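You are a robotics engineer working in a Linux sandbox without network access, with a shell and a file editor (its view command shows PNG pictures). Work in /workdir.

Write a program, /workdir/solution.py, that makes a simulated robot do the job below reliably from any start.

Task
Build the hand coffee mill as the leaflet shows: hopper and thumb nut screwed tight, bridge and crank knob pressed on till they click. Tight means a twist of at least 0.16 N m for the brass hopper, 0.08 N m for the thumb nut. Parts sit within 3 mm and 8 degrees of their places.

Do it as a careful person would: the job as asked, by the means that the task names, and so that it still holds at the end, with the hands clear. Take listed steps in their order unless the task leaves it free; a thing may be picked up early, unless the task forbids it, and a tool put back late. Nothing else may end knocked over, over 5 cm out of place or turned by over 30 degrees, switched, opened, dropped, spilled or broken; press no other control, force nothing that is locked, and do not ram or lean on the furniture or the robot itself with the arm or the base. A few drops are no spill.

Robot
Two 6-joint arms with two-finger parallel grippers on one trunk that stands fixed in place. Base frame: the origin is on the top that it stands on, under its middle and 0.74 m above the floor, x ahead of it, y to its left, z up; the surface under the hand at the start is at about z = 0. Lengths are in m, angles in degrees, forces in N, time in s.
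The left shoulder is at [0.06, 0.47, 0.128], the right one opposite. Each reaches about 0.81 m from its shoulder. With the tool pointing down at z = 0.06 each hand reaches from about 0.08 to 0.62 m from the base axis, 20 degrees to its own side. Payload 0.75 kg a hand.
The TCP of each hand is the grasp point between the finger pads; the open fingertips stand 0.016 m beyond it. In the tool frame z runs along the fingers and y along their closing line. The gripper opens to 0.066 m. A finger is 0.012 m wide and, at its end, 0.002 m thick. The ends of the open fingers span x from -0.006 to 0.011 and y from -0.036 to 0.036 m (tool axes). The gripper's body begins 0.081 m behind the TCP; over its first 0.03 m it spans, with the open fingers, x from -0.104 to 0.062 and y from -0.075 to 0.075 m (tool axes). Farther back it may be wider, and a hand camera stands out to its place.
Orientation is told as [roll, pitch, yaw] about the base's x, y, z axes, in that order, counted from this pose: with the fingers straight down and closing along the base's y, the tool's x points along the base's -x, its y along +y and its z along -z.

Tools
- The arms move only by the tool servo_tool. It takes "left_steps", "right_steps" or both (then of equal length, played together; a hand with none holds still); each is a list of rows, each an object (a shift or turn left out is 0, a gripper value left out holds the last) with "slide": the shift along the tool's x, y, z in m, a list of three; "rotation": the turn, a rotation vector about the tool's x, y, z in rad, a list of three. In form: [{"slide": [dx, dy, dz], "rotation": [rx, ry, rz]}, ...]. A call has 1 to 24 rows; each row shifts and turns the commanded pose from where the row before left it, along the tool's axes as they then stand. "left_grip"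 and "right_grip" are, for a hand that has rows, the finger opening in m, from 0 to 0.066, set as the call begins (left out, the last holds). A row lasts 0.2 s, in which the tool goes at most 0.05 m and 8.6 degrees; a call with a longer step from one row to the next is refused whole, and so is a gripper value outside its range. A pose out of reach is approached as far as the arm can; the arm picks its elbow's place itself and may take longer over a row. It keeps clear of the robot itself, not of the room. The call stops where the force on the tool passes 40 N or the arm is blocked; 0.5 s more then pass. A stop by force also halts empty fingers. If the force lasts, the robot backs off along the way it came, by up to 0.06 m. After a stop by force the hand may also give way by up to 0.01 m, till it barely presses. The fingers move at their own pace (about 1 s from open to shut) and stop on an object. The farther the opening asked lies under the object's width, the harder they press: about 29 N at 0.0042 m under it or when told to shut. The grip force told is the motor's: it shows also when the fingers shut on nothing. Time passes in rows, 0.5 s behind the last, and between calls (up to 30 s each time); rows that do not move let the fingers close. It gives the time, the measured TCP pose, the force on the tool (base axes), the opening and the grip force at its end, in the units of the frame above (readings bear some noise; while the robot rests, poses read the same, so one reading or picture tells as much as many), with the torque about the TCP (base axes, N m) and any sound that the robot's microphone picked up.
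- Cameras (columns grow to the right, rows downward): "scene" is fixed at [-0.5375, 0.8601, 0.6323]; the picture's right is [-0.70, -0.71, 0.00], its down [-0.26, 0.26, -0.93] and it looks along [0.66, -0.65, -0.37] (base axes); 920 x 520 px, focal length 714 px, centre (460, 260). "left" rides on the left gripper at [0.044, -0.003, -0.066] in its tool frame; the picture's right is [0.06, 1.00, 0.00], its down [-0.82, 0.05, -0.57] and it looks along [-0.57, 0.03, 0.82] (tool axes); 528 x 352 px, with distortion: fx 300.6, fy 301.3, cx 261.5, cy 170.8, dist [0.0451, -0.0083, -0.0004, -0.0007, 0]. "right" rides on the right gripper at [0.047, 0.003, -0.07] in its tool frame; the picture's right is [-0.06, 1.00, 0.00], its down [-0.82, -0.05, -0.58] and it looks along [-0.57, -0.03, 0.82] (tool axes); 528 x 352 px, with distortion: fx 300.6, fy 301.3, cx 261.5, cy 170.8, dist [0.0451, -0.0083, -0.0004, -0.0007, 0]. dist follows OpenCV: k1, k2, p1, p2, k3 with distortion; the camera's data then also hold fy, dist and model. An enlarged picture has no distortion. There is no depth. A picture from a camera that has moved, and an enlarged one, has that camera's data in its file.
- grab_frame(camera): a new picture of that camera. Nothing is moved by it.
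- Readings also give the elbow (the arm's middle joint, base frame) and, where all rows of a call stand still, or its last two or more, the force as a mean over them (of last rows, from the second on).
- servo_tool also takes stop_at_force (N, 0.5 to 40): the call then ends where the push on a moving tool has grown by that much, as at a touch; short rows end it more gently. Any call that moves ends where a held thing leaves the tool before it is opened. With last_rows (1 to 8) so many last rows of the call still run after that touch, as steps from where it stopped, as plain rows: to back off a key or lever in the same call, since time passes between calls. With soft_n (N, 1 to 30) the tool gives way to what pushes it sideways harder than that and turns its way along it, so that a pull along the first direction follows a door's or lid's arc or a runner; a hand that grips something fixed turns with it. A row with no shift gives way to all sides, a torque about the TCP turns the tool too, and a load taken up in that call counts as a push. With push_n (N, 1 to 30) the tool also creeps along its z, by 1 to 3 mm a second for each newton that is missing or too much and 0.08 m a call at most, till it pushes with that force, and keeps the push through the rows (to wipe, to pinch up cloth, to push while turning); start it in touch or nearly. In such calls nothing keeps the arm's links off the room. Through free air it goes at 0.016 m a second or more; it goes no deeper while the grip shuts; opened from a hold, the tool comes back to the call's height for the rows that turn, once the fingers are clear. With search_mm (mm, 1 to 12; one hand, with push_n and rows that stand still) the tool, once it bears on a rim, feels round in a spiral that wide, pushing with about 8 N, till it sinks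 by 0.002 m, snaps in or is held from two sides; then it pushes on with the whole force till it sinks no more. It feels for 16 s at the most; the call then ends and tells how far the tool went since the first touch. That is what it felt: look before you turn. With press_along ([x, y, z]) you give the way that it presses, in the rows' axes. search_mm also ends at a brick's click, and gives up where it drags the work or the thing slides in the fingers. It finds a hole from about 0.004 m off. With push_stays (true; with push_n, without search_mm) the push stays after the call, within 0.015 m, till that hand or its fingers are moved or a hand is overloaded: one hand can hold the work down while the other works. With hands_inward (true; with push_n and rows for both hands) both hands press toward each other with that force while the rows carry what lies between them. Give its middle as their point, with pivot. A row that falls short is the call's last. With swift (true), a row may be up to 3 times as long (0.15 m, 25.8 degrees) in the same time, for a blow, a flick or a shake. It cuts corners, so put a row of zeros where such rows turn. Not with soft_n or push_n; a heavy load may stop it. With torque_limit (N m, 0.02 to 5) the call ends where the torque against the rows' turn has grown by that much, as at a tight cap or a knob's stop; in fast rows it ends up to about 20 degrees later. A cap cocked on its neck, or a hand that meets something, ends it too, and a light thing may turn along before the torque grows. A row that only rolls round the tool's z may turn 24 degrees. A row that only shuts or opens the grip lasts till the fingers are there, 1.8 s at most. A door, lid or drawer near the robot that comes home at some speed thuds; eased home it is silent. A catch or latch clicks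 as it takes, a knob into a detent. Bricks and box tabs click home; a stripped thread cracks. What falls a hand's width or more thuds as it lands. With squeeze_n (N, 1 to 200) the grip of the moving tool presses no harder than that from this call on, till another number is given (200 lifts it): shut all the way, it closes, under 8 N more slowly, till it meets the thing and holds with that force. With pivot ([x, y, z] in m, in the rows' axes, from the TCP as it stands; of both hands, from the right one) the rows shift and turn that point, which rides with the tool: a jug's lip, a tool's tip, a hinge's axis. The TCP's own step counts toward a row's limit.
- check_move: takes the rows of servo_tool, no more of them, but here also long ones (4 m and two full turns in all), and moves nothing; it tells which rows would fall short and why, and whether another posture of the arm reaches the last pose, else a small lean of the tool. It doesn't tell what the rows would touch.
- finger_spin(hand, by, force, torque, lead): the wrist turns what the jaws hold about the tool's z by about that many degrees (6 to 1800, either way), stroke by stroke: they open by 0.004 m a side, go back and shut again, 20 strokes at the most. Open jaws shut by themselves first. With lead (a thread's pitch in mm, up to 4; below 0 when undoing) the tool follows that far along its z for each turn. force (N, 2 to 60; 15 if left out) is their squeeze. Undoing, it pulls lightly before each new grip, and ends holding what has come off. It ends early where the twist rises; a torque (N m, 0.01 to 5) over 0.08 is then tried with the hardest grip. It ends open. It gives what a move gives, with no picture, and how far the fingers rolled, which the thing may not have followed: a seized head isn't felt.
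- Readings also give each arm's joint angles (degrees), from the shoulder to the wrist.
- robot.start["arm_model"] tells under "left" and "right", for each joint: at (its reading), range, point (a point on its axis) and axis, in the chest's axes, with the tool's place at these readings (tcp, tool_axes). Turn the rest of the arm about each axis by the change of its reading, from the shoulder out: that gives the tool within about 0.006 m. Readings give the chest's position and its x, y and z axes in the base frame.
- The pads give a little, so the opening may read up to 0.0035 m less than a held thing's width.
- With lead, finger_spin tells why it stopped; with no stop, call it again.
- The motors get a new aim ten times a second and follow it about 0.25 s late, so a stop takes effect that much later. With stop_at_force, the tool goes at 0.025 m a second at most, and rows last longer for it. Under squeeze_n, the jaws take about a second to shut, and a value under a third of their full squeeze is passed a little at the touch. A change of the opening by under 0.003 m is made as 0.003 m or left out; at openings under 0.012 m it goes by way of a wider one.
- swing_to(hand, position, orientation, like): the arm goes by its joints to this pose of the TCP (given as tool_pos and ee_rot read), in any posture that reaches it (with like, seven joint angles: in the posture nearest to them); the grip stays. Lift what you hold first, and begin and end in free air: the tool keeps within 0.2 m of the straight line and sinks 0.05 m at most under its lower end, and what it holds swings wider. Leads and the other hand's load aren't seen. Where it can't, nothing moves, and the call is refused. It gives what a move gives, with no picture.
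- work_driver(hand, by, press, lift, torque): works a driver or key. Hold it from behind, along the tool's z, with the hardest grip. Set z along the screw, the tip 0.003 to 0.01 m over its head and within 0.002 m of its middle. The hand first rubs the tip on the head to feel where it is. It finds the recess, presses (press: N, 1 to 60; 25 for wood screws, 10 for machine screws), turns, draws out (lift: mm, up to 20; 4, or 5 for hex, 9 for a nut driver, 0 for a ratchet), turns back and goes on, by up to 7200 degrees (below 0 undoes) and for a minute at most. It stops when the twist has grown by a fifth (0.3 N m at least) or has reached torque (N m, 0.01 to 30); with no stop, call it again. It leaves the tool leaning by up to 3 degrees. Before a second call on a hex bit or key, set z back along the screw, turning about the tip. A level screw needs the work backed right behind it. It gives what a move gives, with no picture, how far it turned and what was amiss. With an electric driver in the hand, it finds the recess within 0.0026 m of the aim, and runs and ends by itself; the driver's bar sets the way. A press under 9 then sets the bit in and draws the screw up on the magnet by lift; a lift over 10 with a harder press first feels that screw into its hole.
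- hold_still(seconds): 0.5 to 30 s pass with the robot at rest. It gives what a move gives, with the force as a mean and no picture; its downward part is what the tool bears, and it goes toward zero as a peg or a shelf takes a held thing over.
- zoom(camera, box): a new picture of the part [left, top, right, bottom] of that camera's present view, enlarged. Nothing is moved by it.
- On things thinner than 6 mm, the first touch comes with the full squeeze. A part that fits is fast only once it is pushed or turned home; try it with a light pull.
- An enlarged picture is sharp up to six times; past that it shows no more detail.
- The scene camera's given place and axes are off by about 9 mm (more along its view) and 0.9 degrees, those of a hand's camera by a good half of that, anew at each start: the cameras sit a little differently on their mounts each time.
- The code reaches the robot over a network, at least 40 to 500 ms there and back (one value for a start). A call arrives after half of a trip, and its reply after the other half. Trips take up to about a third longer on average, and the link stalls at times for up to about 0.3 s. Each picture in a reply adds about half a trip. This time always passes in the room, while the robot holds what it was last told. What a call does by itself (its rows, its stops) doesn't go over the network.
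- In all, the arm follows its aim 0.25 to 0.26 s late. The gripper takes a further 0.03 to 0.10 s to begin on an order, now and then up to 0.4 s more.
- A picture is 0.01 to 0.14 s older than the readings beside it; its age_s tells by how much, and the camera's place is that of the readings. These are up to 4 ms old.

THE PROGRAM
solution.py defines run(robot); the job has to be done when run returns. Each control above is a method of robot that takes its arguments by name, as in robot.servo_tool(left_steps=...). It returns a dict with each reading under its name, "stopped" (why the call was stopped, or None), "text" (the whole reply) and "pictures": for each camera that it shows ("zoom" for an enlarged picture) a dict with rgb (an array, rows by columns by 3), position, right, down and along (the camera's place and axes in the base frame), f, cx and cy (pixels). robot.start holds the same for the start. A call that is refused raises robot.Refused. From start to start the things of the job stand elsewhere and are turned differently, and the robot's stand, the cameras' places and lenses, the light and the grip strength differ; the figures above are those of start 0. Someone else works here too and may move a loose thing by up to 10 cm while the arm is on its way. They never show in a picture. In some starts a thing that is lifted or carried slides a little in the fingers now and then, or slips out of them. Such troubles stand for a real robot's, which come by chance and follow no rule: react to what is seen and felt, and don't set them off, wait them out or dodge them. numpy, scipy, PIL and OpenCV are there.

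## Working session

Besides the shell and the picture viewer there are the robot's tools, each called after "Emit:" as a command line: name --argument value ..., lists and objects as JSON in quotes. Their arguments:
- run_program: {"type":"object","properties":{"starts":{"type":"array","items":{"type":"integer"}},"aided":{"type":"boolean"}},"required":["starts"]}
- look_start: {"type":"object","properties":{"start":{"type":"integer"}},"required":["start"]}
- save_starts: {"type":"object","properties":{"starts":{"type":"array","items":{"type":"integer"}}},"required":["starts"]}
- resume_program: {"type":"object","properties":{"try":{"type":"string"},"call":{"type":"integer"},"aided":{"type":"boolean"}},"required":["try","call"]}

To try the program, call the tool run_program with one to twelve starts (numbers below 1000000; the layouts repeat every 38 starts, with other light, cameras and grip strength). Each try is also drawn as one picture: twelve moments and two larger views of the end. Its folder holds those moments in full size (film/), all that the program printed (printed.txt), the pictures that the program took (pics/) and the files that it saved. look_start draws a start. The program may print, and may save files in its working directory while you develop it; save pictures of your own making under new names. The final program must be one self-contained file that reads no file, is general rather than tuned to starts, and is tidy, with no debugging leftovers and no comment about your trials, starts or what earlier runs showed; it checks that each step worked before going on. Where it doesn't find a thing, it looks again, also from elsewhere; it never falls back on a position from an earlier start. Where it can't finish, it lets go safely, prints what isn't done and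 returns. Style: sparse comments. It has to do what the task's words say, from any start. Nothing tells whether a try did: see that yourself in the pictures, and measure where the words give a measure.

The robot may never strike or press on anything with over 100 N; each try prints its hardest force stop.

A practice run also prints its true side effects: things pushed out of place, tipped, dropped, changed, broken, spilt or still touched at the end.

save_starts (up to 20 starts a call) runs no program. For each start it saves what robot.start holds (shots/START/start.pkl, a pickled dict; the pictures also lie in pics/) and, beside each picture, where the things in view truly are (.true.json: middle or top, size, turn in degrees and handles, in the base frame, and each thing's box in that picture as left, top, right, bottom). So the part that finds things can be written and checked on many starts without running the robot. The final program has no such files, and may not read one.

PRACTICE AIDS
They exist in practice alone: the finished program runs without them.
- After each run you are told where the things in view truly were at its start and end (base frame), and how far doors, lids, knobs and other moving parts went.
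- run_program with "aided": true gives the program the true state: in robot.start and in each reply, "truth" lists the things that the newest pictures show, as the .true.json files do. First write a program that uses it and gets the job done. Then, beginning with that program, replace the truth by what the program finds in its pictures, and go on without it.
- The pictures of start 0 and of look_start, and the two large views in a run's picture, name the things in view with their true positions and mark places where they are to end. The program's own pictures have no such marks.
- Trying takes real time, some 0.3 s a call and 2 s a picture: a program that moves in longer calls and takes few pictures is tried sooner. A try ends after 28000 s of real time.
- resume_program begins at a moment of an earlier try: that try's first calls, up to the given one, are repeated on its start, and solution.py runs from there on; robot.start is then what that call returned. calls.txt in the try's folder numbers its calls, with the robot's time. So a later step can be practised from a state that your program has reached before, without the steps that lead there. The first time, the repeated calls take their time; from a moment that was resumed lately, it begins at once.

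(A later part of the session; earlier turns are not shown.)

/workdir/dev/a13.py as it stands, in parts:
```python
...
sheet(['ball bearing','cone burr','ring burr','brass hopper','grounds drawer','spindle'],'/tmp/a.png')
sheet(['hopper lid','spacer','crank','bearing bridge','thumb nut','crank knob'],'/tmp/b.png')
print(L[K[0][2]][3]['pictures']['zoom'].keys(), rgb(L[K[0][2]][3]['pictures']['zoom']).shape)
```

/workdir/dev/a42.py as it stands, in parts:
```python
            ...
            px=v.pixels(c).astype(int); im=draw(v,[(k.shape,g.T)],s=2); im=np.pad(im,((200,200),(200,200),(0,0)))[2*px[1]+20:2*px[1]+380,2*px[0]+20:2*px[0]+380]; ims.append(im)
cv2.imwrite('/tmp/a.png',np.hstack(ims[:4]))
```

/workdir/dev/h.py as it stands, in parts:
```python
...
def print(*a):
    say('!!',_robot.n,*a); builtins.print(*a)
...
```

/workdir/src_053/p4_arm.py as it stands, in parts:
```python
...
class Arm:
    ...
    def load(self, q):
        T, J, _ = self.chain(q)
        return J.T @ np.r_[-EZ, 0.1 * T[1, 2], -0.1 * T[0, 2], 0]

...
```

Emit:
run_program --starts '[196,199,202,205,208,211,214,217,220,223,226,229]'

```text
start 196: the program ran to its end; ended at 2526 s after 1056 calls; force stops 0; side effects: none; picture: runs/053_start196/film.png
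truly, at the start (base frame, m): mill case middle [0.384, -0.001, 0.045], turned -82.0 degrees; grounds drawer middle [0.217, 0.331, 0.028], turned 28.0 degrees; ball bearing middle [0.274, 0.177, 0.013], turned 150.0 degrees; ball bearing middle [0.141, 0.121, 0.004], turned -152.0 degrees; spindle middle [0.45, 0.341, 0.074], turned -91.0 degrees; cone burr middle [0.512, 0.174, 0.016], turned -109.0 degrees; ring burr middle [0.337, 0.374, 0.022], turned -159.0 degrees; hopper lid middle [0.209, -0.302, 0.012], turned 39.0 degrees; spacer middle [0.299, -0.268, 0.013], turned 93.0 degrees; crank middle [0.408, -0.271, 0.027], turned 143.0 degrees; brass hopper middle [0.337, 0.264, 0.04], turned -171.0 degrees; bearing bridge middle [0.284, -0.191, 0.016], turned -77.0 degrees; thumb nut middle [0.517, -0.246, 0.012], turned 89.0 degrees; crank knob middle [0.333, -0.376, 0.025], turned 89.0 degrees; burr board middle [0.364, 0.257, 0.017], turned -91.0 degrees; crank board middle [0.36, -0.29, 0.008], turned -90.0 degrees
truly, at the end (base frame, m): mill case middle [0.193, -0.003, 0.045], turned 91.0 degrees; grounds drawer middle [0.209, -0.002, 0.034], turned 91.0 degrees; spindle middle [0.193, -0.002, 0.124], turned 148.0 degrees; cone burr middle [0.193, -0.003, 0.096], turned -90.0 degrees; ring burr middle [0.194, -0.003, 0.093], turned 131.0 degrees; hopper lid middle [0.192, -0.003, 0.156], turned -10.0 degrees; spacer middle [0.192, -0.002, 0.165], turned 124.0 degrees; crank middle [0.193, 0.037, 0.181], turned 88.0 degrees; brass hopper middle [0.193, -0.003, 0.111], turned 161.0 degrees; bearing bridge middle [0.193, -0.003, 0.143], turned -107.0 degrees; thumb nut middle [0.192, -0.002, 0.186], turned 180.0 degrees; crank knob middle [0.194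, 0.077, 0.19], turned 118.0 degrees; crank board middle [0.36, -0.29, 0.008], turned -90.0 degrees; burr board middle [0.364, 0.257, 0.017], turned -91.0 degrees; mill leaflet middle [0.63, -0.278, 0.133], turned -90.0 degrees
Trouble: the right arm stopped in row 22 (right hand): the held thing left the tool.
The hopper took a twist of about 0.29 N m.
The thumb nut took a twist of about 0.13 N m.
The mill is built.

start 199: the program ran to its end; ended at 1880 s after 972 calls; force stops 0; side effects: none; picture: runs/053_start199/film.png
truly, at the start (base frame, m): mill case middle [0.331, -0.003, 0.045], turned -42.0 degrees; grounds drawer middle [0.231, 0.337, 0.029], turned 10.0 degrees; ball bearing middle [0.298, 0.245, 0.013], turned 38.0 degrees; ball bearing middle [0.153, 0.28, 0.004], turned -60.0 degrees; spindle middle [0.445, 0.345, 0.074], turned -90.0 degrees; cone burr middle [0.431, 0.14, 0.019], turned -87.0 degrees; ring burr middle [0.39, 0.368, 0.022], turned 33.0 degrees; hopper lid middle [0.227, -0.301, 0.015], turned 18.0 degrees; spacer middle [0.21, -0.374, 0.004], turned 92.0 degrees; crank middle [0.33, -0.368, 0.022], turned 118.0 degrees; brass hopper middle [0.489, 0.262, 0.04], turned 172.0 degrees; bearing bridge middle [0.249, -0.163, 0.016], turned -55.0 degrees; thumb nut middle [0.404, -0.212, 0.017], turned 28.0 degrees; crank knob middle [0.412, -0.136, 0.014], turned -172.0 degrees; burr board middle [0.36, 0.26, 0.017], turned -90.0 degrees; crank board middle [0.36, -0.29, 0.008], turned -90.0 degrees
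truly, at the end (base frame, m): mill case middle [0.197, 0.004, 0.045], turned 96.0 degrees; grounds drawer middle [0.213, 0.006, 0.034], turned 96.0 degrees; ball bearing middle [0.197, 0.004, 0.08], turned -69.0 degrees; spindle middle [0.197, 0.004, 0.124], turned 152.0 degrees; cone burr middle [0.197, 0.003, 0.096], turned 160.0 degrees; ring burr middle [0.197, 0.003, 0.093], turned -16.0 degrees; hopper lid middle [0.197, 0.004, 0.156], turned 100.0 degrees; spacer middle [0.196, 0.004, 0.165], turned 82.0 degrees; crank middle [0.192, 0.043, 0.181], turned 95.0 degrees; brass hopper middle [0.197, 0.004, 0.111], turned 127.0 degrees; bearing bridge middle [0.197, 0.004, 0.143], turned 28.0 degrees; thumb nut middle [0.196, 0.004, 0.186], turned -19.0 degrees; crank knob middle [0.189, 0.083, 0.19], turned -157.0 degrees; crank board middle [0.36, -0.29, 0.008], turned -90.0 degrees; burr board middle [0.36, 0.26, 0.017], turned -90.0 degrees; mill leaflet middle [0.63, -0.275, 0.133], turned -90.0 degrees
The hopper took a twist of about 0.30 N m.
The thumb nut took a twist of about 0.17 N m.
The mill is built.

start 202: the program ran to its end; ended at 1790 s after 933 calls; force stops 0; side effects: none; picture: runs/053_start202/film.png
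truly, at the start (base frame, m): mill case middle [0.316, -0.014, 0.045], turned 120.0 degrees; grounds drawer middle [0.302, 0.203, 0.029], turned 154.0 degrees; ball bearing middle [0.177, 0.14, 0.004], turned 45.0 degrees; ball bearing middle [0.264, 0.321, 0.013], turned -169.0 degrees; spindle middle [0.484, 0.35, 0.074], turned -99.0 degrees; cone burr middle [0.389, 0.232, 0.019], turned 55.0 degrees; ring burr middle [0.47, 0.124, 0.019], turned -117.0 degrees; hopper lid middle [0.108, -0.274, 0.006], turned 155.0 degrees; spacer middle [0.25, -0.288, 0.013], turned 116.0 degrees; crank middle [0.441, -0.193, 0.022], turned 113.0 degrees; brass hopper middle [0.474, 0.286, 0.04], turned 57.0 degrees; bearing bridge middle [0.299, -0.195, 0.016], turned -45.0 degrees; thumb nut middle [0.427, -0.358, 0.017], turned 59.0 degrees; crank knob middle [0.355, -0.299, 0.025], turned 165.0 degrees; crank board middle [0.365, -0.273, 0.008], turned -90.0 degrees; burr board middle [0.386, 0.28, 0.017], turned -99.0 degrees
truly, at the end (base frame, m): mill case middle [0.192, 0.006, 0.045], turned 92.0 degrees; grounds drawer middle [0.208, 0.007, 0.034], turned 92.0 degrees; cone burr middle [0.192, 0.006, 0.096], turned 39.0 degrees; ring burr middle [0.192, 0.006, 0.093], turned -124.0 degrees; hopper lid middle [0.192, 0.006, 0.156], turned 93.0 degrees; spacer middle [0.192, 0.005, 0.165], turned 143.0 degrees; crank middle [0.192, 0.045, 0.181], turned 90.0 degrees; brass hopper middle [0.192, 0.006, 0.111], turned 7.0 degrees; bearing bridge middle [0.192, 0.006, 0.143], turned -86.0 degrees; thumb nut middle [0.192, 0.006, 0.186], turned 104.0 degrees; crank knob middle [0.192, 0.084, 0.191], turned -179.0 degrees; crank board middle [0.365, -0.273, 0.008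], turned -90.0 degrees; burr board middle [0.386, 0.28, 0.017], turned -99.0 degrees; mill leaflet middle [0.63, -0.275, 0.133], turned -90.0 degrees
The hopper took a twist of about 0.28 N m.
The thumb nut took a twist of about 0.14 N m.
The mill is built.

start 205: the program ran to its end; ended at 1884 s after 975 calls; force stops 1, the hardest at 40 N; side effects: none; picture: runs/053_start205/film.png
truly, at the start (base frame, m): mill case middle [0.279, -0.04, 0.045], turned 124.0 degrees; grounds drawer middle [0.134, 0.16, 0.024], turned -123.0 degrees; ball bearing middle [0.213, 0.282, 0.013], turned 156.0 degrees; ball bearing middle [0.253, 0.154, 0.013], turned -168.0 degrees; spindle middle [0.381, 0.328, 0.074], turned -80.0 degrees; cone burr middle [0.433, 0.169, 0.019], turned 154.0 degrees; ring burr middle [0.276, 0.288, 0.022], turned 118.0 degrees; hopper lid middle [0.009, -0.186, 0.006], turned -160.0 degrees; spacer middle [0.246, -0.402, 0.013], turned 86.0 degrees; crank middle [0.296, -0.281, 0.026], turned 19.0 degrees; brass hopper middle [0.334, 0.141, 0.04], turned 43.0 degrees; bearing bridge middle [0.225, -0.205, 0.016], turned -90.0 degrees; thumb nut middle [0.383, -0.277, 0.017], turned -19.0 degrees; crank knob middle [0.441, -0.39, 0.025], turned -38.0 degrees; crank board middle [0.31, -0.29, 0.008], turned -90.0 degrees; burr board middle [0.313, 0.229, 0.017], turned -80.0 degrees
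truly, at the end (base frame, m): mill case middle [0.19, 0.0, 0.045], turned 99.0 degrees; grounds drawer middle [0.206, 0.003, 0.034], turned 99.0 degrees; ball bearing middle [0.19, 0.0, 0.08], turned 151.0 degrees; spindle middle [0.19, 0.0, 0.124], turned -143.0 degrees; cone burr middle [0.19, 0.0, 0.096], turned 115.0 degrees; ring burr middle [0.189, 0.0, 0.093], turned 102.0 degrees; hopper lid middle [0.19, 0.0, 0.156], turned 138.0 degrees; spacer middle [0.19, 0.0, 0.165], turned 138.0 degrees; crank middle [0.184, 0.038, 0.181], turned 97.0 degrees; brass hopper middle [0.19, 0.0, 0.111], turned 8.0 degrees; bearing bridge middle [0.19, 0.0, 0.143], turned 85.0 degrees; thumb nut middle [0.189, 0.0, 0.186], turned 22.0 degrees; crank knob middle [0.179, 0.078, 0.191], turned -35.0 degrees; crank board middle [0.312, -0.297, 0.008], turned -88.0 degrees; burr board middle [0.313, 0.229, 0.017], turned -80.0 degrees; mill leaflet middle [0.582, -0.264, 0.133], turned -90.0 degrees
The hopper took a twist of about 0.28 N m.
Trouble: the right arm stopped in row 13 (right hand): the held thing left the tool.
The thumb nut took a twist of about 0.16 N m.
The mill is built.

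start 208: the program ran to its end; ended at 2254 s after 990 calls; force stops 0; side effects: none; picture: runs/053_start208/film.png
truly, at the start (base frame, m): mill case middle [0.362, -0.011, 0.045], turned -168.0 degrees; grounds drawer middle [0.304, 0.399, 0.027], turned 91.0 degrees; ball bearing middle [0.296, 0.261, 0.013], turned -88.0 degrees; ball bearing middle [0.211, 0.3, 0.009], turned -46.0 degrees; cone burr middle [0.385, 0.256, 0.019], turned 153.0 degrees; ring burr middle [0.514, 0.23, 0.019], turned -97.0 degrees; hopper lid middle [0.117, -0.302, 0.006], turned 168.0 degrees; spacer middle [0.238, -0.248, 0.013], turned 65.0 degrees; crank middle [0.336, -0.306, 0.022], turned 48.0 degrees; brass hopper middle [0.431, 0.118, 0.037], turned -110.0 degrees; bearing bridge middle [0.273, -0.154, 0.015], turned 109.0 degrees; thumb nut middle [0.489, -0.182, 0.017], turned 7.0 degrees; crank knob middle [0.321, -0.41, 0.025], turned -5.0 degrees; burr board middle [0.359, 0.261, 0.017], turned -88.0 degrees; crank board middle [0.366, -0.283, 0.008], turned -87.0 degrees; mill leaflet middle [0.63, -0.275, 0.133], turned -90.0 degrees
truly, at the end (base frame, m): mill case middle [0.183, 0.004, 0.045], turned 91.0 degrees; grounds drawer middle [0.199, 0.005, 0.034], turned 91.0 degrees; ball bearing middle [0.182, 0.004, 0.151], turned 175.0 degrees; cone burr middle [0.183, 0.004, 0.096], turned 27.0 degrees; ring burr middle [0.182, 0.004, 0.093], turned 91.0 degrees; hopper lid middle [0.182, 0.004, 0.156], turned -101.0 degrees; spacer middle [0.181, 0.004, 0.165], turned 99.0 degrees; crank middle [0.182, 0.044, 0.181], turned 89.0 degrees; brass hopper middle [0.183, 0.004, 0.111], turned -134.0 degrees; bearing bridge middle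 [0.183, 0.004, 0.144], turned -175.0 degrees; thumb nut middle [0.181, 0.005, 0.186], turned -64.0 degrees; crank knob middle [0.182, 0.083, 0.191], turned 24.0 degrees; crank board middle [0.366, -0.283, 0.008], turned -87.0 degrees; burr board middle [0.359, 0.261, 0.017], turned -88.0 degrees; mill leaflet middle [0.63, -0.275, 0.133], turned -90.0 degrees
The hopper took a twist of about 0.28 N m.
The thumb nut took a twist of about 0.28 N m.
The mill is built.

start 211: the program ran to its end; ended at 1906 s after 956 calls; force stops 0; side effects: none; picture: runs/053_start211/film.png
truly, at the start (base frame, m): mill case middle [0.424, -0.013, 0.045], turned 76.0 degrees; grounds drawer middle [0.181, 0.138, 0.025], turned -36.0 degrees; ball bearing middle [0.303, 0.271, 0.013], turned 97.0 degrees; spindle middle [0.445, 0.345, 0.074], turned -90.0 degrees; cone burr middle [0.329, 0.145, 0.019], turned 170.0 degrees; ring burr middle [0.511, 0.118, 0.018], turned -26.0 degrees; hopper lid middle [0.27, -0.261, 0.015], turned -151.0 degrees; spacer middle [0.264, -0.414, 0.013], turned 96.0 degrees; crank middle [0.41, -0.415, 0.022], turned -169.0 degrees; brass hopper middle [0.476, 0.232, 0.04], turned -94.0 degrees; bearing bridge middle [0.169, -0.157, 0.007], turned 164.0 degrees; thumb nut middle [0.471, -0.338, 0.017], turned 19.0 degrees; crank knob middle [0.387, -0.21, 0.025], turned -158.0 degrees; crank board middle [0.336, -0.306, 0.008], turned -98.0 degrees; burr board middle [0.36, 0.26, 0.017], turned -90.0 degrees; mill leaflet middle [0.614, -0.241, 0.133], turned -91.0 degrees
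truly, at the end (base frame, m): mill case middle [0.195, 0.004, 0.045], turned 91.0 degrees; ball bearing middle [0.194, 0.004, 0.151], turned -65.0 degrees; spindle middle [0.194, 0.004, 0.124], turned 84.0 degrees; cone burr middle [0.195, 0.003, 0.096], turned 13.0 degrees; ring burr middle [0.195, 0.004, 0.093], turned -69.0 degrees; hopper lid middle [0.194, 0.004, 0.156], turned -60.0 degrees; spacer middle [0.194, 0.003, 0.166], turned 142.0 degrees; crank middle [0.194, 0.042, 0.181], turned 89.0 degrees; brass hopper middle [0.195, 0.004, 0.111], turned -138.0 degrees; bearing bridge middle [0.195, 0.004, 0.143], turned 94.0 degrees; thumb nut middle [0.194, 0.004, 0.186], turned -76.0 degrees; crank knob middle [0.195, 0.082, 0.191], turned -148.0 degrees; crank board middle [0.336, -0.306, 0.008], turned -98.0 degrees; burr board middle [0.36, 0.26, 0.017], turned -90.0 degrees; mill leaflet middle [0.614, -0.241, 0.133], turned -91.0 degrees
The hopper took a twist of about 0.31 N m.
The thumb nut took a twist of about 0.25 N m.
The mill is built.

start 214: the program ran to its end; ended at 2184 s after 986 calls; force stops 0; side effects: none; picture: runs/053_start214/film.png
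truly, at the start (base frame, m): mill case middle [0.423, 0.015, 0.045], turned -49.0 degrees; grounds drawer middle [0.29, 0.302, 0.029], turned -94.0 degrees; ball bearing middle [0.28, 0.151, 0.013], turned -64.0 degrees; ball bearing middle [0.147, 0.121, 0.004], turned 65.0 degrees; cone burr middle [0.531, 0.263, 0.01], turned 38.0 degrees; ring burr middle [0.364, 0.397, 0.02], turned -42.0 degrees; hopper lid middle [0.092, -0.319, 0.006], turned 112.0 degrees; spacer middle [0.174, -0.332, 0.004], turned -14.0 degrees; crank middle [0.313, -0.163, 0.022], turned -8.0 degrees; brass hopper middle [0.413, 0.266, 0.04], turned 2.0 degrees; bearing bridge middle [0.146, -0.157, 0.007], turned -30.0 degrees; thumb nut middle [0.508, -0.308, 0.013], turned 55.0 degrees; crank knob middle [0.391, -0.319, 0.025], turned 24.0 degrees; burr board middle [0.36, 0.26, 0.017], turned -90.0 degrees; crank board middle [0.36, -0.29, 0.008], turned -90.0 degrees; mill leaflet middle [0.63, -0.275, 0.133], turned -90.0 degrees
truly, at the end (base frame, m): mill case middle [0.19, 0.001, 0.045], turned 85.0 degrees; grounds drawer middle [0.206, -0.001, 0.034], turned 85.0 degrees; ball bearing middle [0.189, 0.001, 0.151], turned -145.0 degrees; cone burr middle [0.189, 0.001, 0.096], turned -78.0 degrees; ring burr middle [0.19, 0.001, 0.093], turned -130.0 degrees; hopper lid middle [0.19, 0.001, 0.156], turned 25.0 degrees; spacer middle [0.189, 0.001, 0.165], turned -50.0 degrees; crank middle [0.194, 0.04, 0.181], turned 82.0 degrees; brass hopper middle [0.19, 0.001, 0.111], turned -52.0 degrees; bearing bridge middle [0.19, 0.001, 0.143], turned 34.0 degrees; thumb nut middle [0.189, 0.001, 0.186], turned -106.0 degrees; crank knob middle [0.199, 0.079, 0.19], turned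 27.0 degrees; crank board middle [0.36, -0.29, 0.008], turned -90.0 degrees; burr board middle [0.36, 0.26, 0.017], turned -90.0 degrees; mill leaflet middle [0.63, -0.275, 0.133], turned -90.0 degrees
Trouble: the left arm stopped in row 7 (left hand): the held thing left the tool.
The hopper took a twist of about 0.31 N m.
The thumb nut took a twist of about 0.16 N m.
The mill is built.

start 217: the program ran to its end; ended at 2041 s after 1075 calls; force stops 1, the hardest at 51 N; side effects: none; picture: runs/053_start217/film.png
truly, at the start (base frame, m): mill case middle [0.338, 0.008, 0.045], turned 158.0 degrees; grounds drawer middle [0.262, 0.258, 0.029], turned 37.0 degrees; ball bearing middle [0.179, 0.159, 0.004], turned -118.0 degrees; ball bearing middle [0.284, 0.168, 0.013], turned -105.0 degrees; spindle middle [0.46, 0.376, 0.074], turned -91.0 degrees; cone burr middle [0.325, 0.387, 0.019], turned 163.0 degrees; ring burr middle [0.456, 0.187, 0.022], turned 60.0 degrees; hopper lid middle [0.134, -0.292, 0.006], turned 17.0 degrees; spacer middle [0.212, -0.434, 0.009], turned -47.0 degrees; crank middle [0.4, -0.389, 0.022], turned 85.0 degrees; brass hopper middle [0.422, 0.313, 0.04], turned -6.0 degrees; bearing bridge middle [0.245, -0.156, 0.014], turned 89.0 degrees; thumb nut middle [0.326, -0.36, 0.017], turned -128.0 degrees; crank knob middle [0.324, -0.229, 0.025], turned 128.0 degrees; crank board middle [0.361, -0.301, 0.008], turned -92.0 degrees; burr board middle [0.374, 0.292, 0.017], turned -91.0 degrees
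truly, at the end (base frame, m): mill case middle [0.191, 0.001, 0.045], turned 90.0 degrees; spindle middle [0.191, 0.001, 0.124], turned 88.0 degrees; ring burr middle [0.191, 0.001, 0.093], turned 9.0 degrees; hopper lid middle [0.191, 0.001, 0.156], turned -31.0 degrees; spacer middle [0.191, 0.001, 0.165], turned 172.0 degrees; crank middle [0.192, 0.041, 0.181], turned 90.0 degrees; brass hopper middle [0.191, 0.001, 0.111], turned -51.0 degrees; bearing bridge middle [0.191, 0.001, 0.143], turned 150.0 degrees; thumb nut middle [0.191, 0.002, 0.186], turned 176.0 degrees; crank knob middle [0.192, 0.081, 0.19], turned 111.0 degrees; burr board middle [0.374, 0.292, 0.017], turned -91.0 degrees; crank board middle [0.361, -0.301, 0.008], turned -92.0 degrees; mill leaflet middle [0.625, -0.28, 0.133], turned -90.0 degrees
The hopper took a twist of about 0.29 N m.
The thumb nut took a twist of about 0.17 N m.
The mill is built.

start 220: the program ran to its end; ended at 1940 s after 943 calls; force stops 0; side effects: none; picture: runs/053_start220/film.png
truly, at the start (base frame, m): mill case middle [0.375, 0.003, 0.045], turned 96.0 degrees; grounds drawer middle [0.204, 0.346, 0.029], turned -130.0 degrees; ball bearing middle [0.218, 0.235, 0.013], turned 69.0 degrees; ball bearing middle [0.141, 0.256, 0.004], turned -42.0 degrees; spindle middle [0.426, 0.333, 0.074], turned -87.0 degrees; cone burr middle [0.363, 0.37, 0.019], turned 179.0 degrees; ring burr middle [0.329, 0.135, 0.022], turned -113.0 degrees; hopper lid middle [0.103, -0.307, 0.006], turned -77.0 degrees; spacer middle [0.18, -0.322, 0.004], turned 22.0 degrees; crank middle [0.397, -0.175, 0.024], turned -110.0 degrees; brass hopper middle [0.498, 0.163, 0.039], turned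 -136.0 degrees; bearing bridge middle [0.128, -0.19, 0.007], turned -61.0 degrees; thumb nut middle [0.491, -0.299, 0.017], turned 156.0 degrees; crank knob middle [0.499, -0.248, 0.025], turned -153.0 degrees; burr board middle [0.345, 0.244, 0.017], turned -87.0 degrees; crank board middle [0.368, -0.296, 0.008], turned -91.0 degrees
truly, at the end (base frame, m): mill case middle [0.19, -0.001, 0.045], turned 91.0 degrees; grounds drawer middle [0.206, -0.001, 0.034], turned 91.0 degrees; spindle middle [0.19, -0.001, 0.124], turned -149.0 degrees; cone burr middle [0.189, -0.001, 0.096], turned 131.0 degrees; ring burr middle [0.19, -0.001, 0.093], turned -143.0 degrees; hopper lid middle [0.19, -0.001, 0.156], turned 0.0 degrees; spacer middle [0.19, 0.0, 0.165], turned 36.0 degrees; crank middle [0.189, 0.039, 0.181], turned 91.0 degrees; brass hopper middle [0.19, -0.001, 0.111], turned 157.0 degrees; bearing bridge middle [0.19, -0.001, 0.143], turned 0.0 degrees; thumb nut middle [0.19, 0.0, 0.186], turned 135.0 degrees; crank knob middle [0.189, 0.079, 0.19], turned -154.0 degrees; crank board middle [0.368, -0.296, 0.008], turned -91.0 degrees; burr board middle [0.345, 0.244, 0.017], turned -87.0 degrees; mill leaflet middle [0.631, -0.244, 0.133], turned -90.0 degrees
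The hopper took a twist of about 0.31 N m.
Trouble: the crank does not go on.
The thumb nut took a twist of about 0.15 N m.
The mill is built.

start 223: the program ran to its end; ended at 2449 s after 1159 calls; force stops 0; side effects: none; picture: runs/053_start223/film.png
truly, at the start (base frame, m): mill case middle [0.299, -0.037, 0.045], turned -95.0 degrees; grounds drawer middle [0.264, 0.38, 0.026], turned -105.0 degrees; ball bearing middle [0.261, 0.133, 0.01], turned 179.0 degrees; ball bearing middle [0.148, 0.248, 0.004], turned 5.0 degrees; spindle middle [0.506, 0.325, 0.074], turned -98.0 degrees; cone burr middle [0.459, 0.307, 0.019], turned -150.0 degrees; ring burr middle [0.477, 0.123, 0.022], turned -158.0 degrees; hopper lid middle [0.274, -0.321, 0.015], turned -28.0 degrees; spacer middle [0.211, -0.382, 0.008], turned -64.0 degrees; crank middle [0.428, -0.426, 0.022], turned -96.0 degrees; brass hopper middle [0.435, 0.232, 0.04], turned 86.0 degrees; bearing bridge middle [0.226, -0.2, 0.014], turned 162.0 degrees; thumb nut middle [0.329, -0.412, 0.017], turned -120.0 degrees; crank knob middle [0.492, -0.276, 0.025], turned -114.0 degrees; crank board middle [0.365, -0.297, 0.008], turned -94.0 degrees; mill leaflet middle [0.63, -0.275, 0.133], turned -90.0 degrees
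truly, at the end (base frame, m): mill case middle [0.2, -0.002, 0.045], turned 84.0 degrees; ball bearing middle [0.2, -0.002, 0.151], turned 166.0 degrees; spindle middle [0.2, -0.002, 0.124], turned -157.0 degrees; ring burr middle [0.2, -0.002, 0.093], turned 166.0 degrees; hopper lid middle [0.2, -0.002, 0.156], turned 56.0 degrees; spacer middle [0.2, -0.002, 0.165], turned 0.0 degrees; crank middle [0.204, 0.037, 0.181], turned 83.0 degrees; brass hopper middle [0.2, -0.002, 0.111], turned 51.0 degrees; bearing bridge middle [0.2, -0.002, 0.143], turned -150.0 degrees; thumb nut middle [0.199, -0.001, 0.186], turned -71.0 degrees; crank knob middle [0.209, 0.077, 0.19], turned -100.0 degrees; crank board middle [0.366, -0.297, 0.008], turned -94.0 degrees; burr board middle [0.409, 0.246, 0.017], turned -96.0 degrees; mill leaflet middle [0.63, -0.275, 0.133], turned -90.0 degrees
The hopper took a twist of about 0.32 N m.
The thumb nut took a twist of about 0.15 N m.
The mill is built.

start 226: the program ran to its end; ended at 2095 s after 982 calls; force stops 1, the hardest at 40 N; side effects: none; picture: runs/053_start226/film.png
truly, at the start (base frame, m): mill case middle [0.389, -0.041, 0.045], turned -164.0 degrees; grounds drawer middle [0.213, 0.371, 0.027], turned -149.0 degrees; ball bearing middle [0.21, 0.244, 0.013], turned -110.0 degrees; ball bearing middle [0.087, 0.12, 0.004], turned 161.0 degrees; spindle middle [0.43, 0.301, 0.074], turned -92.0 degrees; cone burr middle [0.383, 0.307, 0.019], turned 65.0 degrees; ring burr middle [0.402, 0.203, 0.022], turned -104.0 degrees; hopper lid middle [0.218, -0.334, 0.015], turned -62.0 degrees; spacer middle [0.299, -0.191, 0.013], turned -59.0 degrees; crank middle [0.403,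 -0.426, 0.022], turned -177.0 degrees; brass hopper middle [0.495, 0.189, 0.038], turned -5.0 degrees; bearing bridge middle [0.23, -0.222, 0.016], turned 62.0 degrees; thumb nut middle [0.31, -0.251, 0.017], turned 50.0 degrees; crank knob middle [0.467, -0.232, 0.025], turned 13.0 degrees; burr board middle [0.342, 0.219, 0.017], turned -92.0 degrees; crank board middle [0.357, -0.313, 0.008], turned -90.0 degrees
truly, at the end (base frame, m): mill case middle [0.194, -0.002, 0.045], turned 90.0 degrees; spindle middle [0.193, -0.002, 0.124], turned 86.0 degrees; cone burr middle [0.194, -0.002, 0.096], turned -115.0 degrees; ring burr middle [0.193, -0.003, 0.093], turned -154.0 degrees; hopper lid middle [0.193, -0.002, 0.156], turned 32.0 degrees; spacer middle [0.193, -0.002, 0.166], turned -40.0 degrees; crank middle [0.194, 0.037, 0.181], turned 89.0 degrees; brass hopper middle [0.194, -0.002, 0.111], turned -168.0 degrees; bearing bridge middle [0.194, -0.002, 0.143], turned 25.0 degrees; thumb nut middle [0.193, -0.002, 0.186], turned -49.0 degrees; crank knob middle [0.195, 0.077, 0.19], turned 20.0 degrees; crank board middle [0.357, -0.313, 0.008], turned -90.0 degrees; burr board middle [0.342, 0.219, 0.017], turned -92.0 degrees; mill leaflet middle [0.629, -0.271, 0.133], turned -91.0 degrees
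The hopper took a twist of about 0.29 N m.
The thumb nut took a twist of about 0.24 N m.
The mill is built.

start 229: the program ran to its end; ended at 1883 s after 984 calls; force stops 0; side effects: none; picture: runs/053_start229/film.png
truly, at the start (base frame, m): mill case middle [0.367, -0.009, 0.045], turned 19.0 degrees; grounds drawer middle [0.227, 0.387, 0.029], turned -144.0 degrees; ball bearing middle [0.195, 0.183, 0.01], turned -125.0 degrees; ball bearing middle [0.206, 0.276, 0.01], turned -82.0 degrees; spindle middle [0.448, 0.348, 0.074], turned -98.0 degrees; cone burr middle [0.45, 0.137, 0.019], turned -33.0 degrees; ring burr middle [0.321, 0.191, 0.022], turned -98.0 degrees; hopper lid middle [0.189, -0.393, 0.015], turned 115.0 degrees; spacer middle [0.106, -0.17, 0.004], turned -67.0 degrees; crank middle [0.329, -0.312, 0.026], turned -90.0 degrees; brass hopper middle [0.348, 0.276, 0.04], turned -9.0 degrees; bearing bridge middle [0.248, -0.18, 0.016], turned 6.0 degrees; crank knob middle [0.451, -0.253, 0.025], turned 90.0 degrees; crank board middle [0.322, -0.291, 0.008], turned -89.0 degrees; burr board middle [0.353, 0.275, 0.017], turned -98.0 degrees; mill leaflet middle [0.58, -0.275, 0.133], turned -90.0 degrees
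truly, at the end (base frame, m): mill case middle [0.198, 0.007, 0.045], turned 85.0 degrees; cone burr middle [0.198, 0.007, 0.097], turned -131.0 degrees; ring burr middle [0.198, 0.007, 0.093], turned -133.0 degrees; hopper lid middle [0.198, 0.007, 0.156], turned -122.0 degrees; spacer middle [0.198, 0.008, 0.165], turned -76.0 degrees; crank middle [0.202, 0.047, 0.18], turned 84.0 degrees; brass hopper middle [0.198, 0.007, 0.111], turned -49.0 degrees; bearing bridge middle [0.198, 0.007, 0.144], turned -50.0 degrees; thumb nut middle [0.198, 0.008, 0.186], turned 143.0 degrees; crank knob middle [0.206, 0.087, 0.189], turned 66.0 degrees; crank board middle [0.322, -0.291, 0.008], turned -89.0 degrees; burr board middle [0.353, 0.275, 0.017], turned -98.0 degrees; mill leaflet middle [0.58, -0.275, 0.133], turned -90.0 degrees
The hopper took a twist of about 0.28 N m.
Trouble: the crank does not go on.
The thumb nut took a twist of about 0.16 N m.
The mill is built.
```

```bash
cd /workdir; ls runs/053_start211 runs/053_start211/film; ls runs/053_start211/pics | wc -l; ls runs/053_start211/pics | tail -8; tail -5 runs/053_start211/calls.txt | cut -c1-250
```

```text
runs/053_start211:
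calls.txt
film
film.png
pics
printed.txt
solution.py

runs/053_start211/film:
00_0s.png
01_60s.png
02_100s.png
03_202s.png
04_304s.png
05_474s.png
06_656s.png
07_947s.png
08_1108s.png
09_1364s.png
10_1602s.png
11_1906s.png
356
981_zoom.json
981_zoom.png
993_zoom.json
993_zoom.png
994_zoom.json
994_zoom.png
997_zoom.json
997_zoom.png
952 1900.7 s servo_tool
953 1901.7 s servo_tool
954 1901.8 s zoom
955 1902.2 s zoom
956 1906.0 s servo_tool
```

View /workdir/runs/053_start211/film.png

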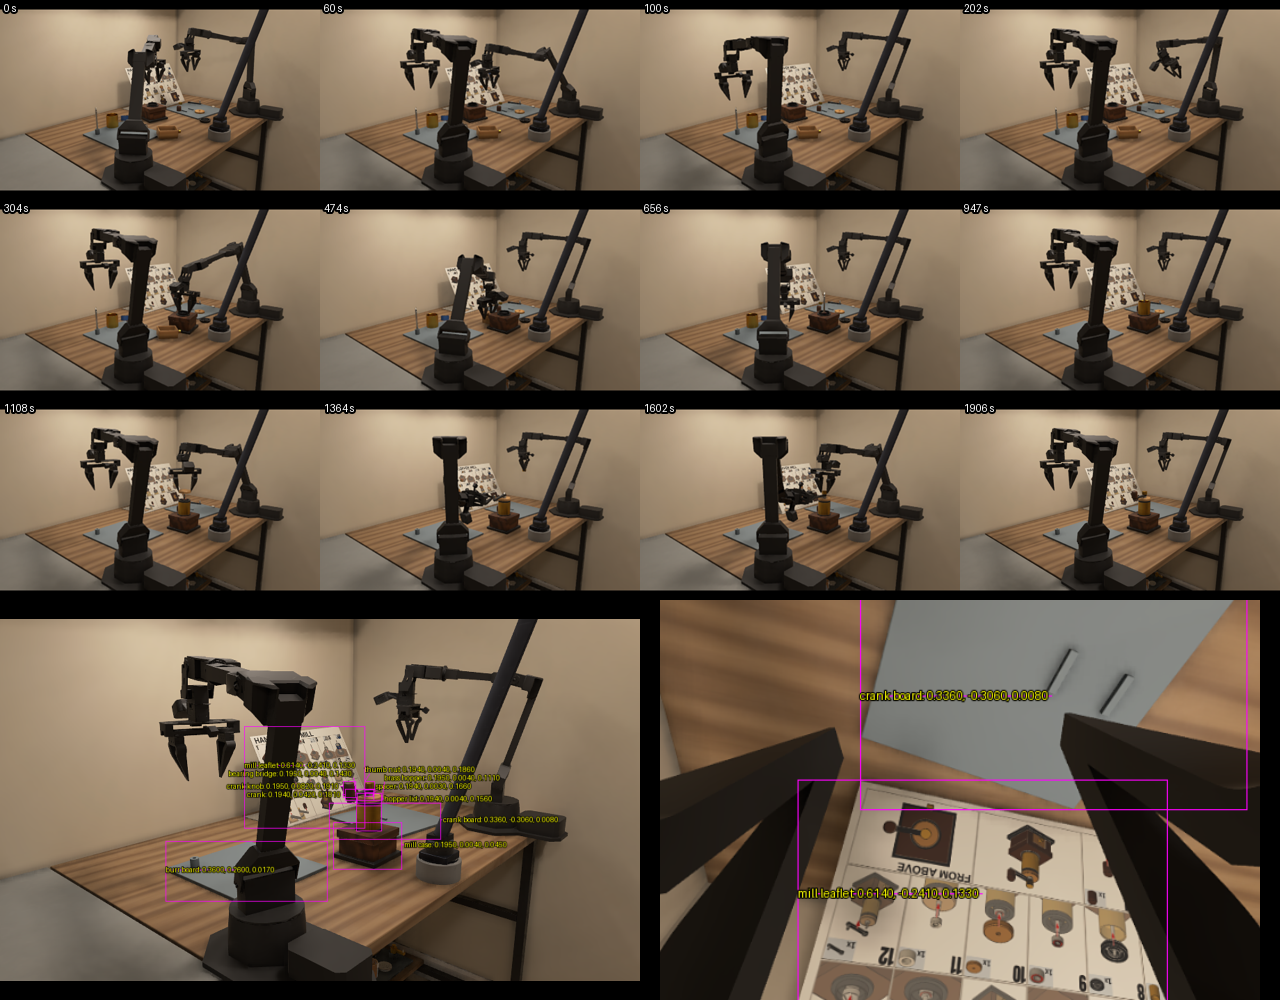

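```bash
cd /workdir && cat runs/053_start211/pics/997_zoom.json; echo; cat > dev/front.py <<'E'
import json,glob,sys,numpy as np,cv2,re
cases={196:(.193,-.003,91),199:(.197,.004,96),202:(.192,.006,92),205:(.19,0,99),208:(.183,.004,91),211:(.195,.004,91),214:(.19,.001,85),217:(.191,.001,90),220:(.19,-.001,91),223:(.2,-.002,84),226:(.194,-.002,90),229:(.198,.007,85)}
for s in cases:
    x,y,t=cases[s]; a=np.radians(t-90); d=np.array([np.cos(a),np.sin(a),0])
    p=np.array([x,y,.034])+.062*d
    out=[]
    for f in glob.glob(f'/workdir/runs/053_start{s}/pics/*.json'):
        if 'true' in f: continue
        j=json.load(open(f)); 
        if 'position' not in j: continue
        v=p-np.array(j['position']); z=v@j['along']
        if z<=0: continue
        u=j['cx']+j['f']*(v@j['right'])/z; w=j['cy']+j['f']*(v@j['down'])/z
        im=cv2.imread(f[:-5]+'.png'); h,W=im.shape[:2]
        if 0<u<W and 0<w<h and -v@d>0.0: out.append((int(re.search(r'(\d+)_\w+\.json',f).group(1)),f.split('/')[-1][:-5],round(float(-v@d),3)))
    print(s,[o[1:] for o in sorted(out)][-7:])
E
python3 dev/front.py
```

```text
{"position": [0.1833, 0.2059, 0.2033], "right": [-0.087, 0.0079, -0.9962], "down": [0.886, 0.4578, -0.0738], "along": [0.4554, -0.889, -0.0468], "f": 526.6, "cx": 295.9, "cy": 296.1, "age_s": 0.045}
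196 [('270_zoom', 0.019), ('272_zoom', 0.112), ('274_zoom', 0.128), ('312_zoom', 0.13), ('321_zoom', 0.129), ('322_zoom', 0.129), ('323_zoom', 0.129)]
199 [('221_zoom', 0.118), ('224_zoom', 0.125), ('242_zoom', 0.129), ('260_zoom', 0.127), ('269_zoom', 0.137), ('270_zoom', 0.137), ('271_zoom', 0.137)]
202 [('184_zoom', 0.134), ('186_zoom', 0.139), ('203_zoom', 0.143), ('221_zoom', 0.14), ('231_zoom', 0.153), ('232_zoom', 0.153), ('233_zoom', 0.153)]
205 [('177_zoom', 0.107), ('179_zoom', 0.121), ('198_zoom', 0.125), ('217_zoom', 0.121), ('228_zoom', 0.127), ('229_zoom', 0.127), ('230_zoom', 0.127)]
208 [('222_zoom', 0.12), ('224_zoom', 0.128), ('250_zoom', 0.134), ('268_zoom', 0.131), ('278_zoom', 0.141), ('279_zoom', 0.141), ('280_zoom', 0.141)]
211 [('219_zoom', 0.114), ('221_zoom', 0.128), ('239_zoom', 0.134), ('255_zoom', 0.13), ('265_zoom', 0.133), ('266_zoom', 0.133), ('267_zoom', 0.133)]
214 [('237_zoom', 0.113), ('239_zoom', 0.127), ('264_zoom', 0.134), ('282_zoom', 0.131), ('291_zoom', 0.133), ('292_zoom', 0.133), ('293_zoom', 0.133)]
217 [('222_zoom', 0.016), ('224_zoom', 0.108), ('226_zoom', 0.123), ('265_zoom', 0.124), ('274_zoom', 0.127), ('275_zoom', 0.127), ('276_zoom', 0.127)]
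220 [('187_zoom', 0.119), ('189_zoom', 0.127), ('202_zoom', 0.122), ('220_zoom', 0.129), ('229_zoom', 0.141), ('230_zoom', 0.141), ('231_zoom', 0.141)]
223 [('314_zoom', 0.113), ('332_zoom', 0.125), ('341_zoom', 0.125), ('342_zoom', 0.125), ('343_zoom', 0.125), ('765_zoom', 0.039), ('773_zoom', 0.034)]
226 [('224_zoom', 0.1), ('227_zoom', 0.118), ('243_zoom', 0.098), ('261_zoom', 0.118), ('270_zoom', 0.122), ('271_zoom', 0.122), ('272_zoom', 0.122)]
229 [('178_zoom', 0.113), ('180_zoom', 0.122), ('196_zoom', 0.117), ('215_zoom', 0.124), ('225_zoom', 0.134), ('226_zoom', 0.134), ('227_zoom', 0.134)]
```

```bash
cd /workdir && python3 - <<'E'
import cv2,numpy as np
items=[(211,'267'),(217,'276'),(223,'343'),(226,'272'),(229,'227'),(220,'231')]
ims=[]
for s,n in items:
    im=cv2.imread(f'runs/053_start{s}/pics/{n}_zoom.png'); im=cv2.resize(im,(420,420))
    im=np.clip(255*(im/255.)**0.7,0,255).astype(np.uint8)
    cv2.putText(im,f'{s}:{n}',(5,20),0,0.7,(0,255,255),2); ims.append(im)
cv2.imwrite('/tmp/a.png',np.vstack([np.hstack(ims[:3]),np.hstack(ims[3:])]))
import glob
ims=[]
for s in range(196,230,3):
    f=sorted(glob.glob(f'runs/053_start{s}/film/*.png'))[-1]
    im=cv2.imread(f); h,w=im.shape[:2]
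    im=im[int(h*.25):int(h*.85),int(w*.42):int(w*.74)]
    im=cv2.resize(im,(340,360),interpolation=cv2.INTER_CUBIC); im=np.clip(255*(im/255.)**0.75,0,255).astype(np.uint8)
    cv2.putText(im,f'{s}',(5,20),0,0.7,(0,255,255),2); ims.append(im)
cv2.imwrite('/tmp/b.png',np.vstack([np.hstack(ims[i:i+4]) for i in (0,4,8)]))
E
for s in $(seq 196 3 229); do echo $s $(grep -ciE "snap|click" runs/053_start$s/calls.txt) $(grep -ciE "thud|crack" runs/053_start$s/calls.txt); done; grep -iE "stop" runs/053_start217/calls.txt | head; cmp solution.py runs/053_start229/solution.py && echo same
```

```text
196 0 0
199 0 0
202 0 0
205 0 0
208 0 0
211 0 0
214 0 0
217 0 0
220 0 0
223 0 0
226 0 0
229 0 0
same
```

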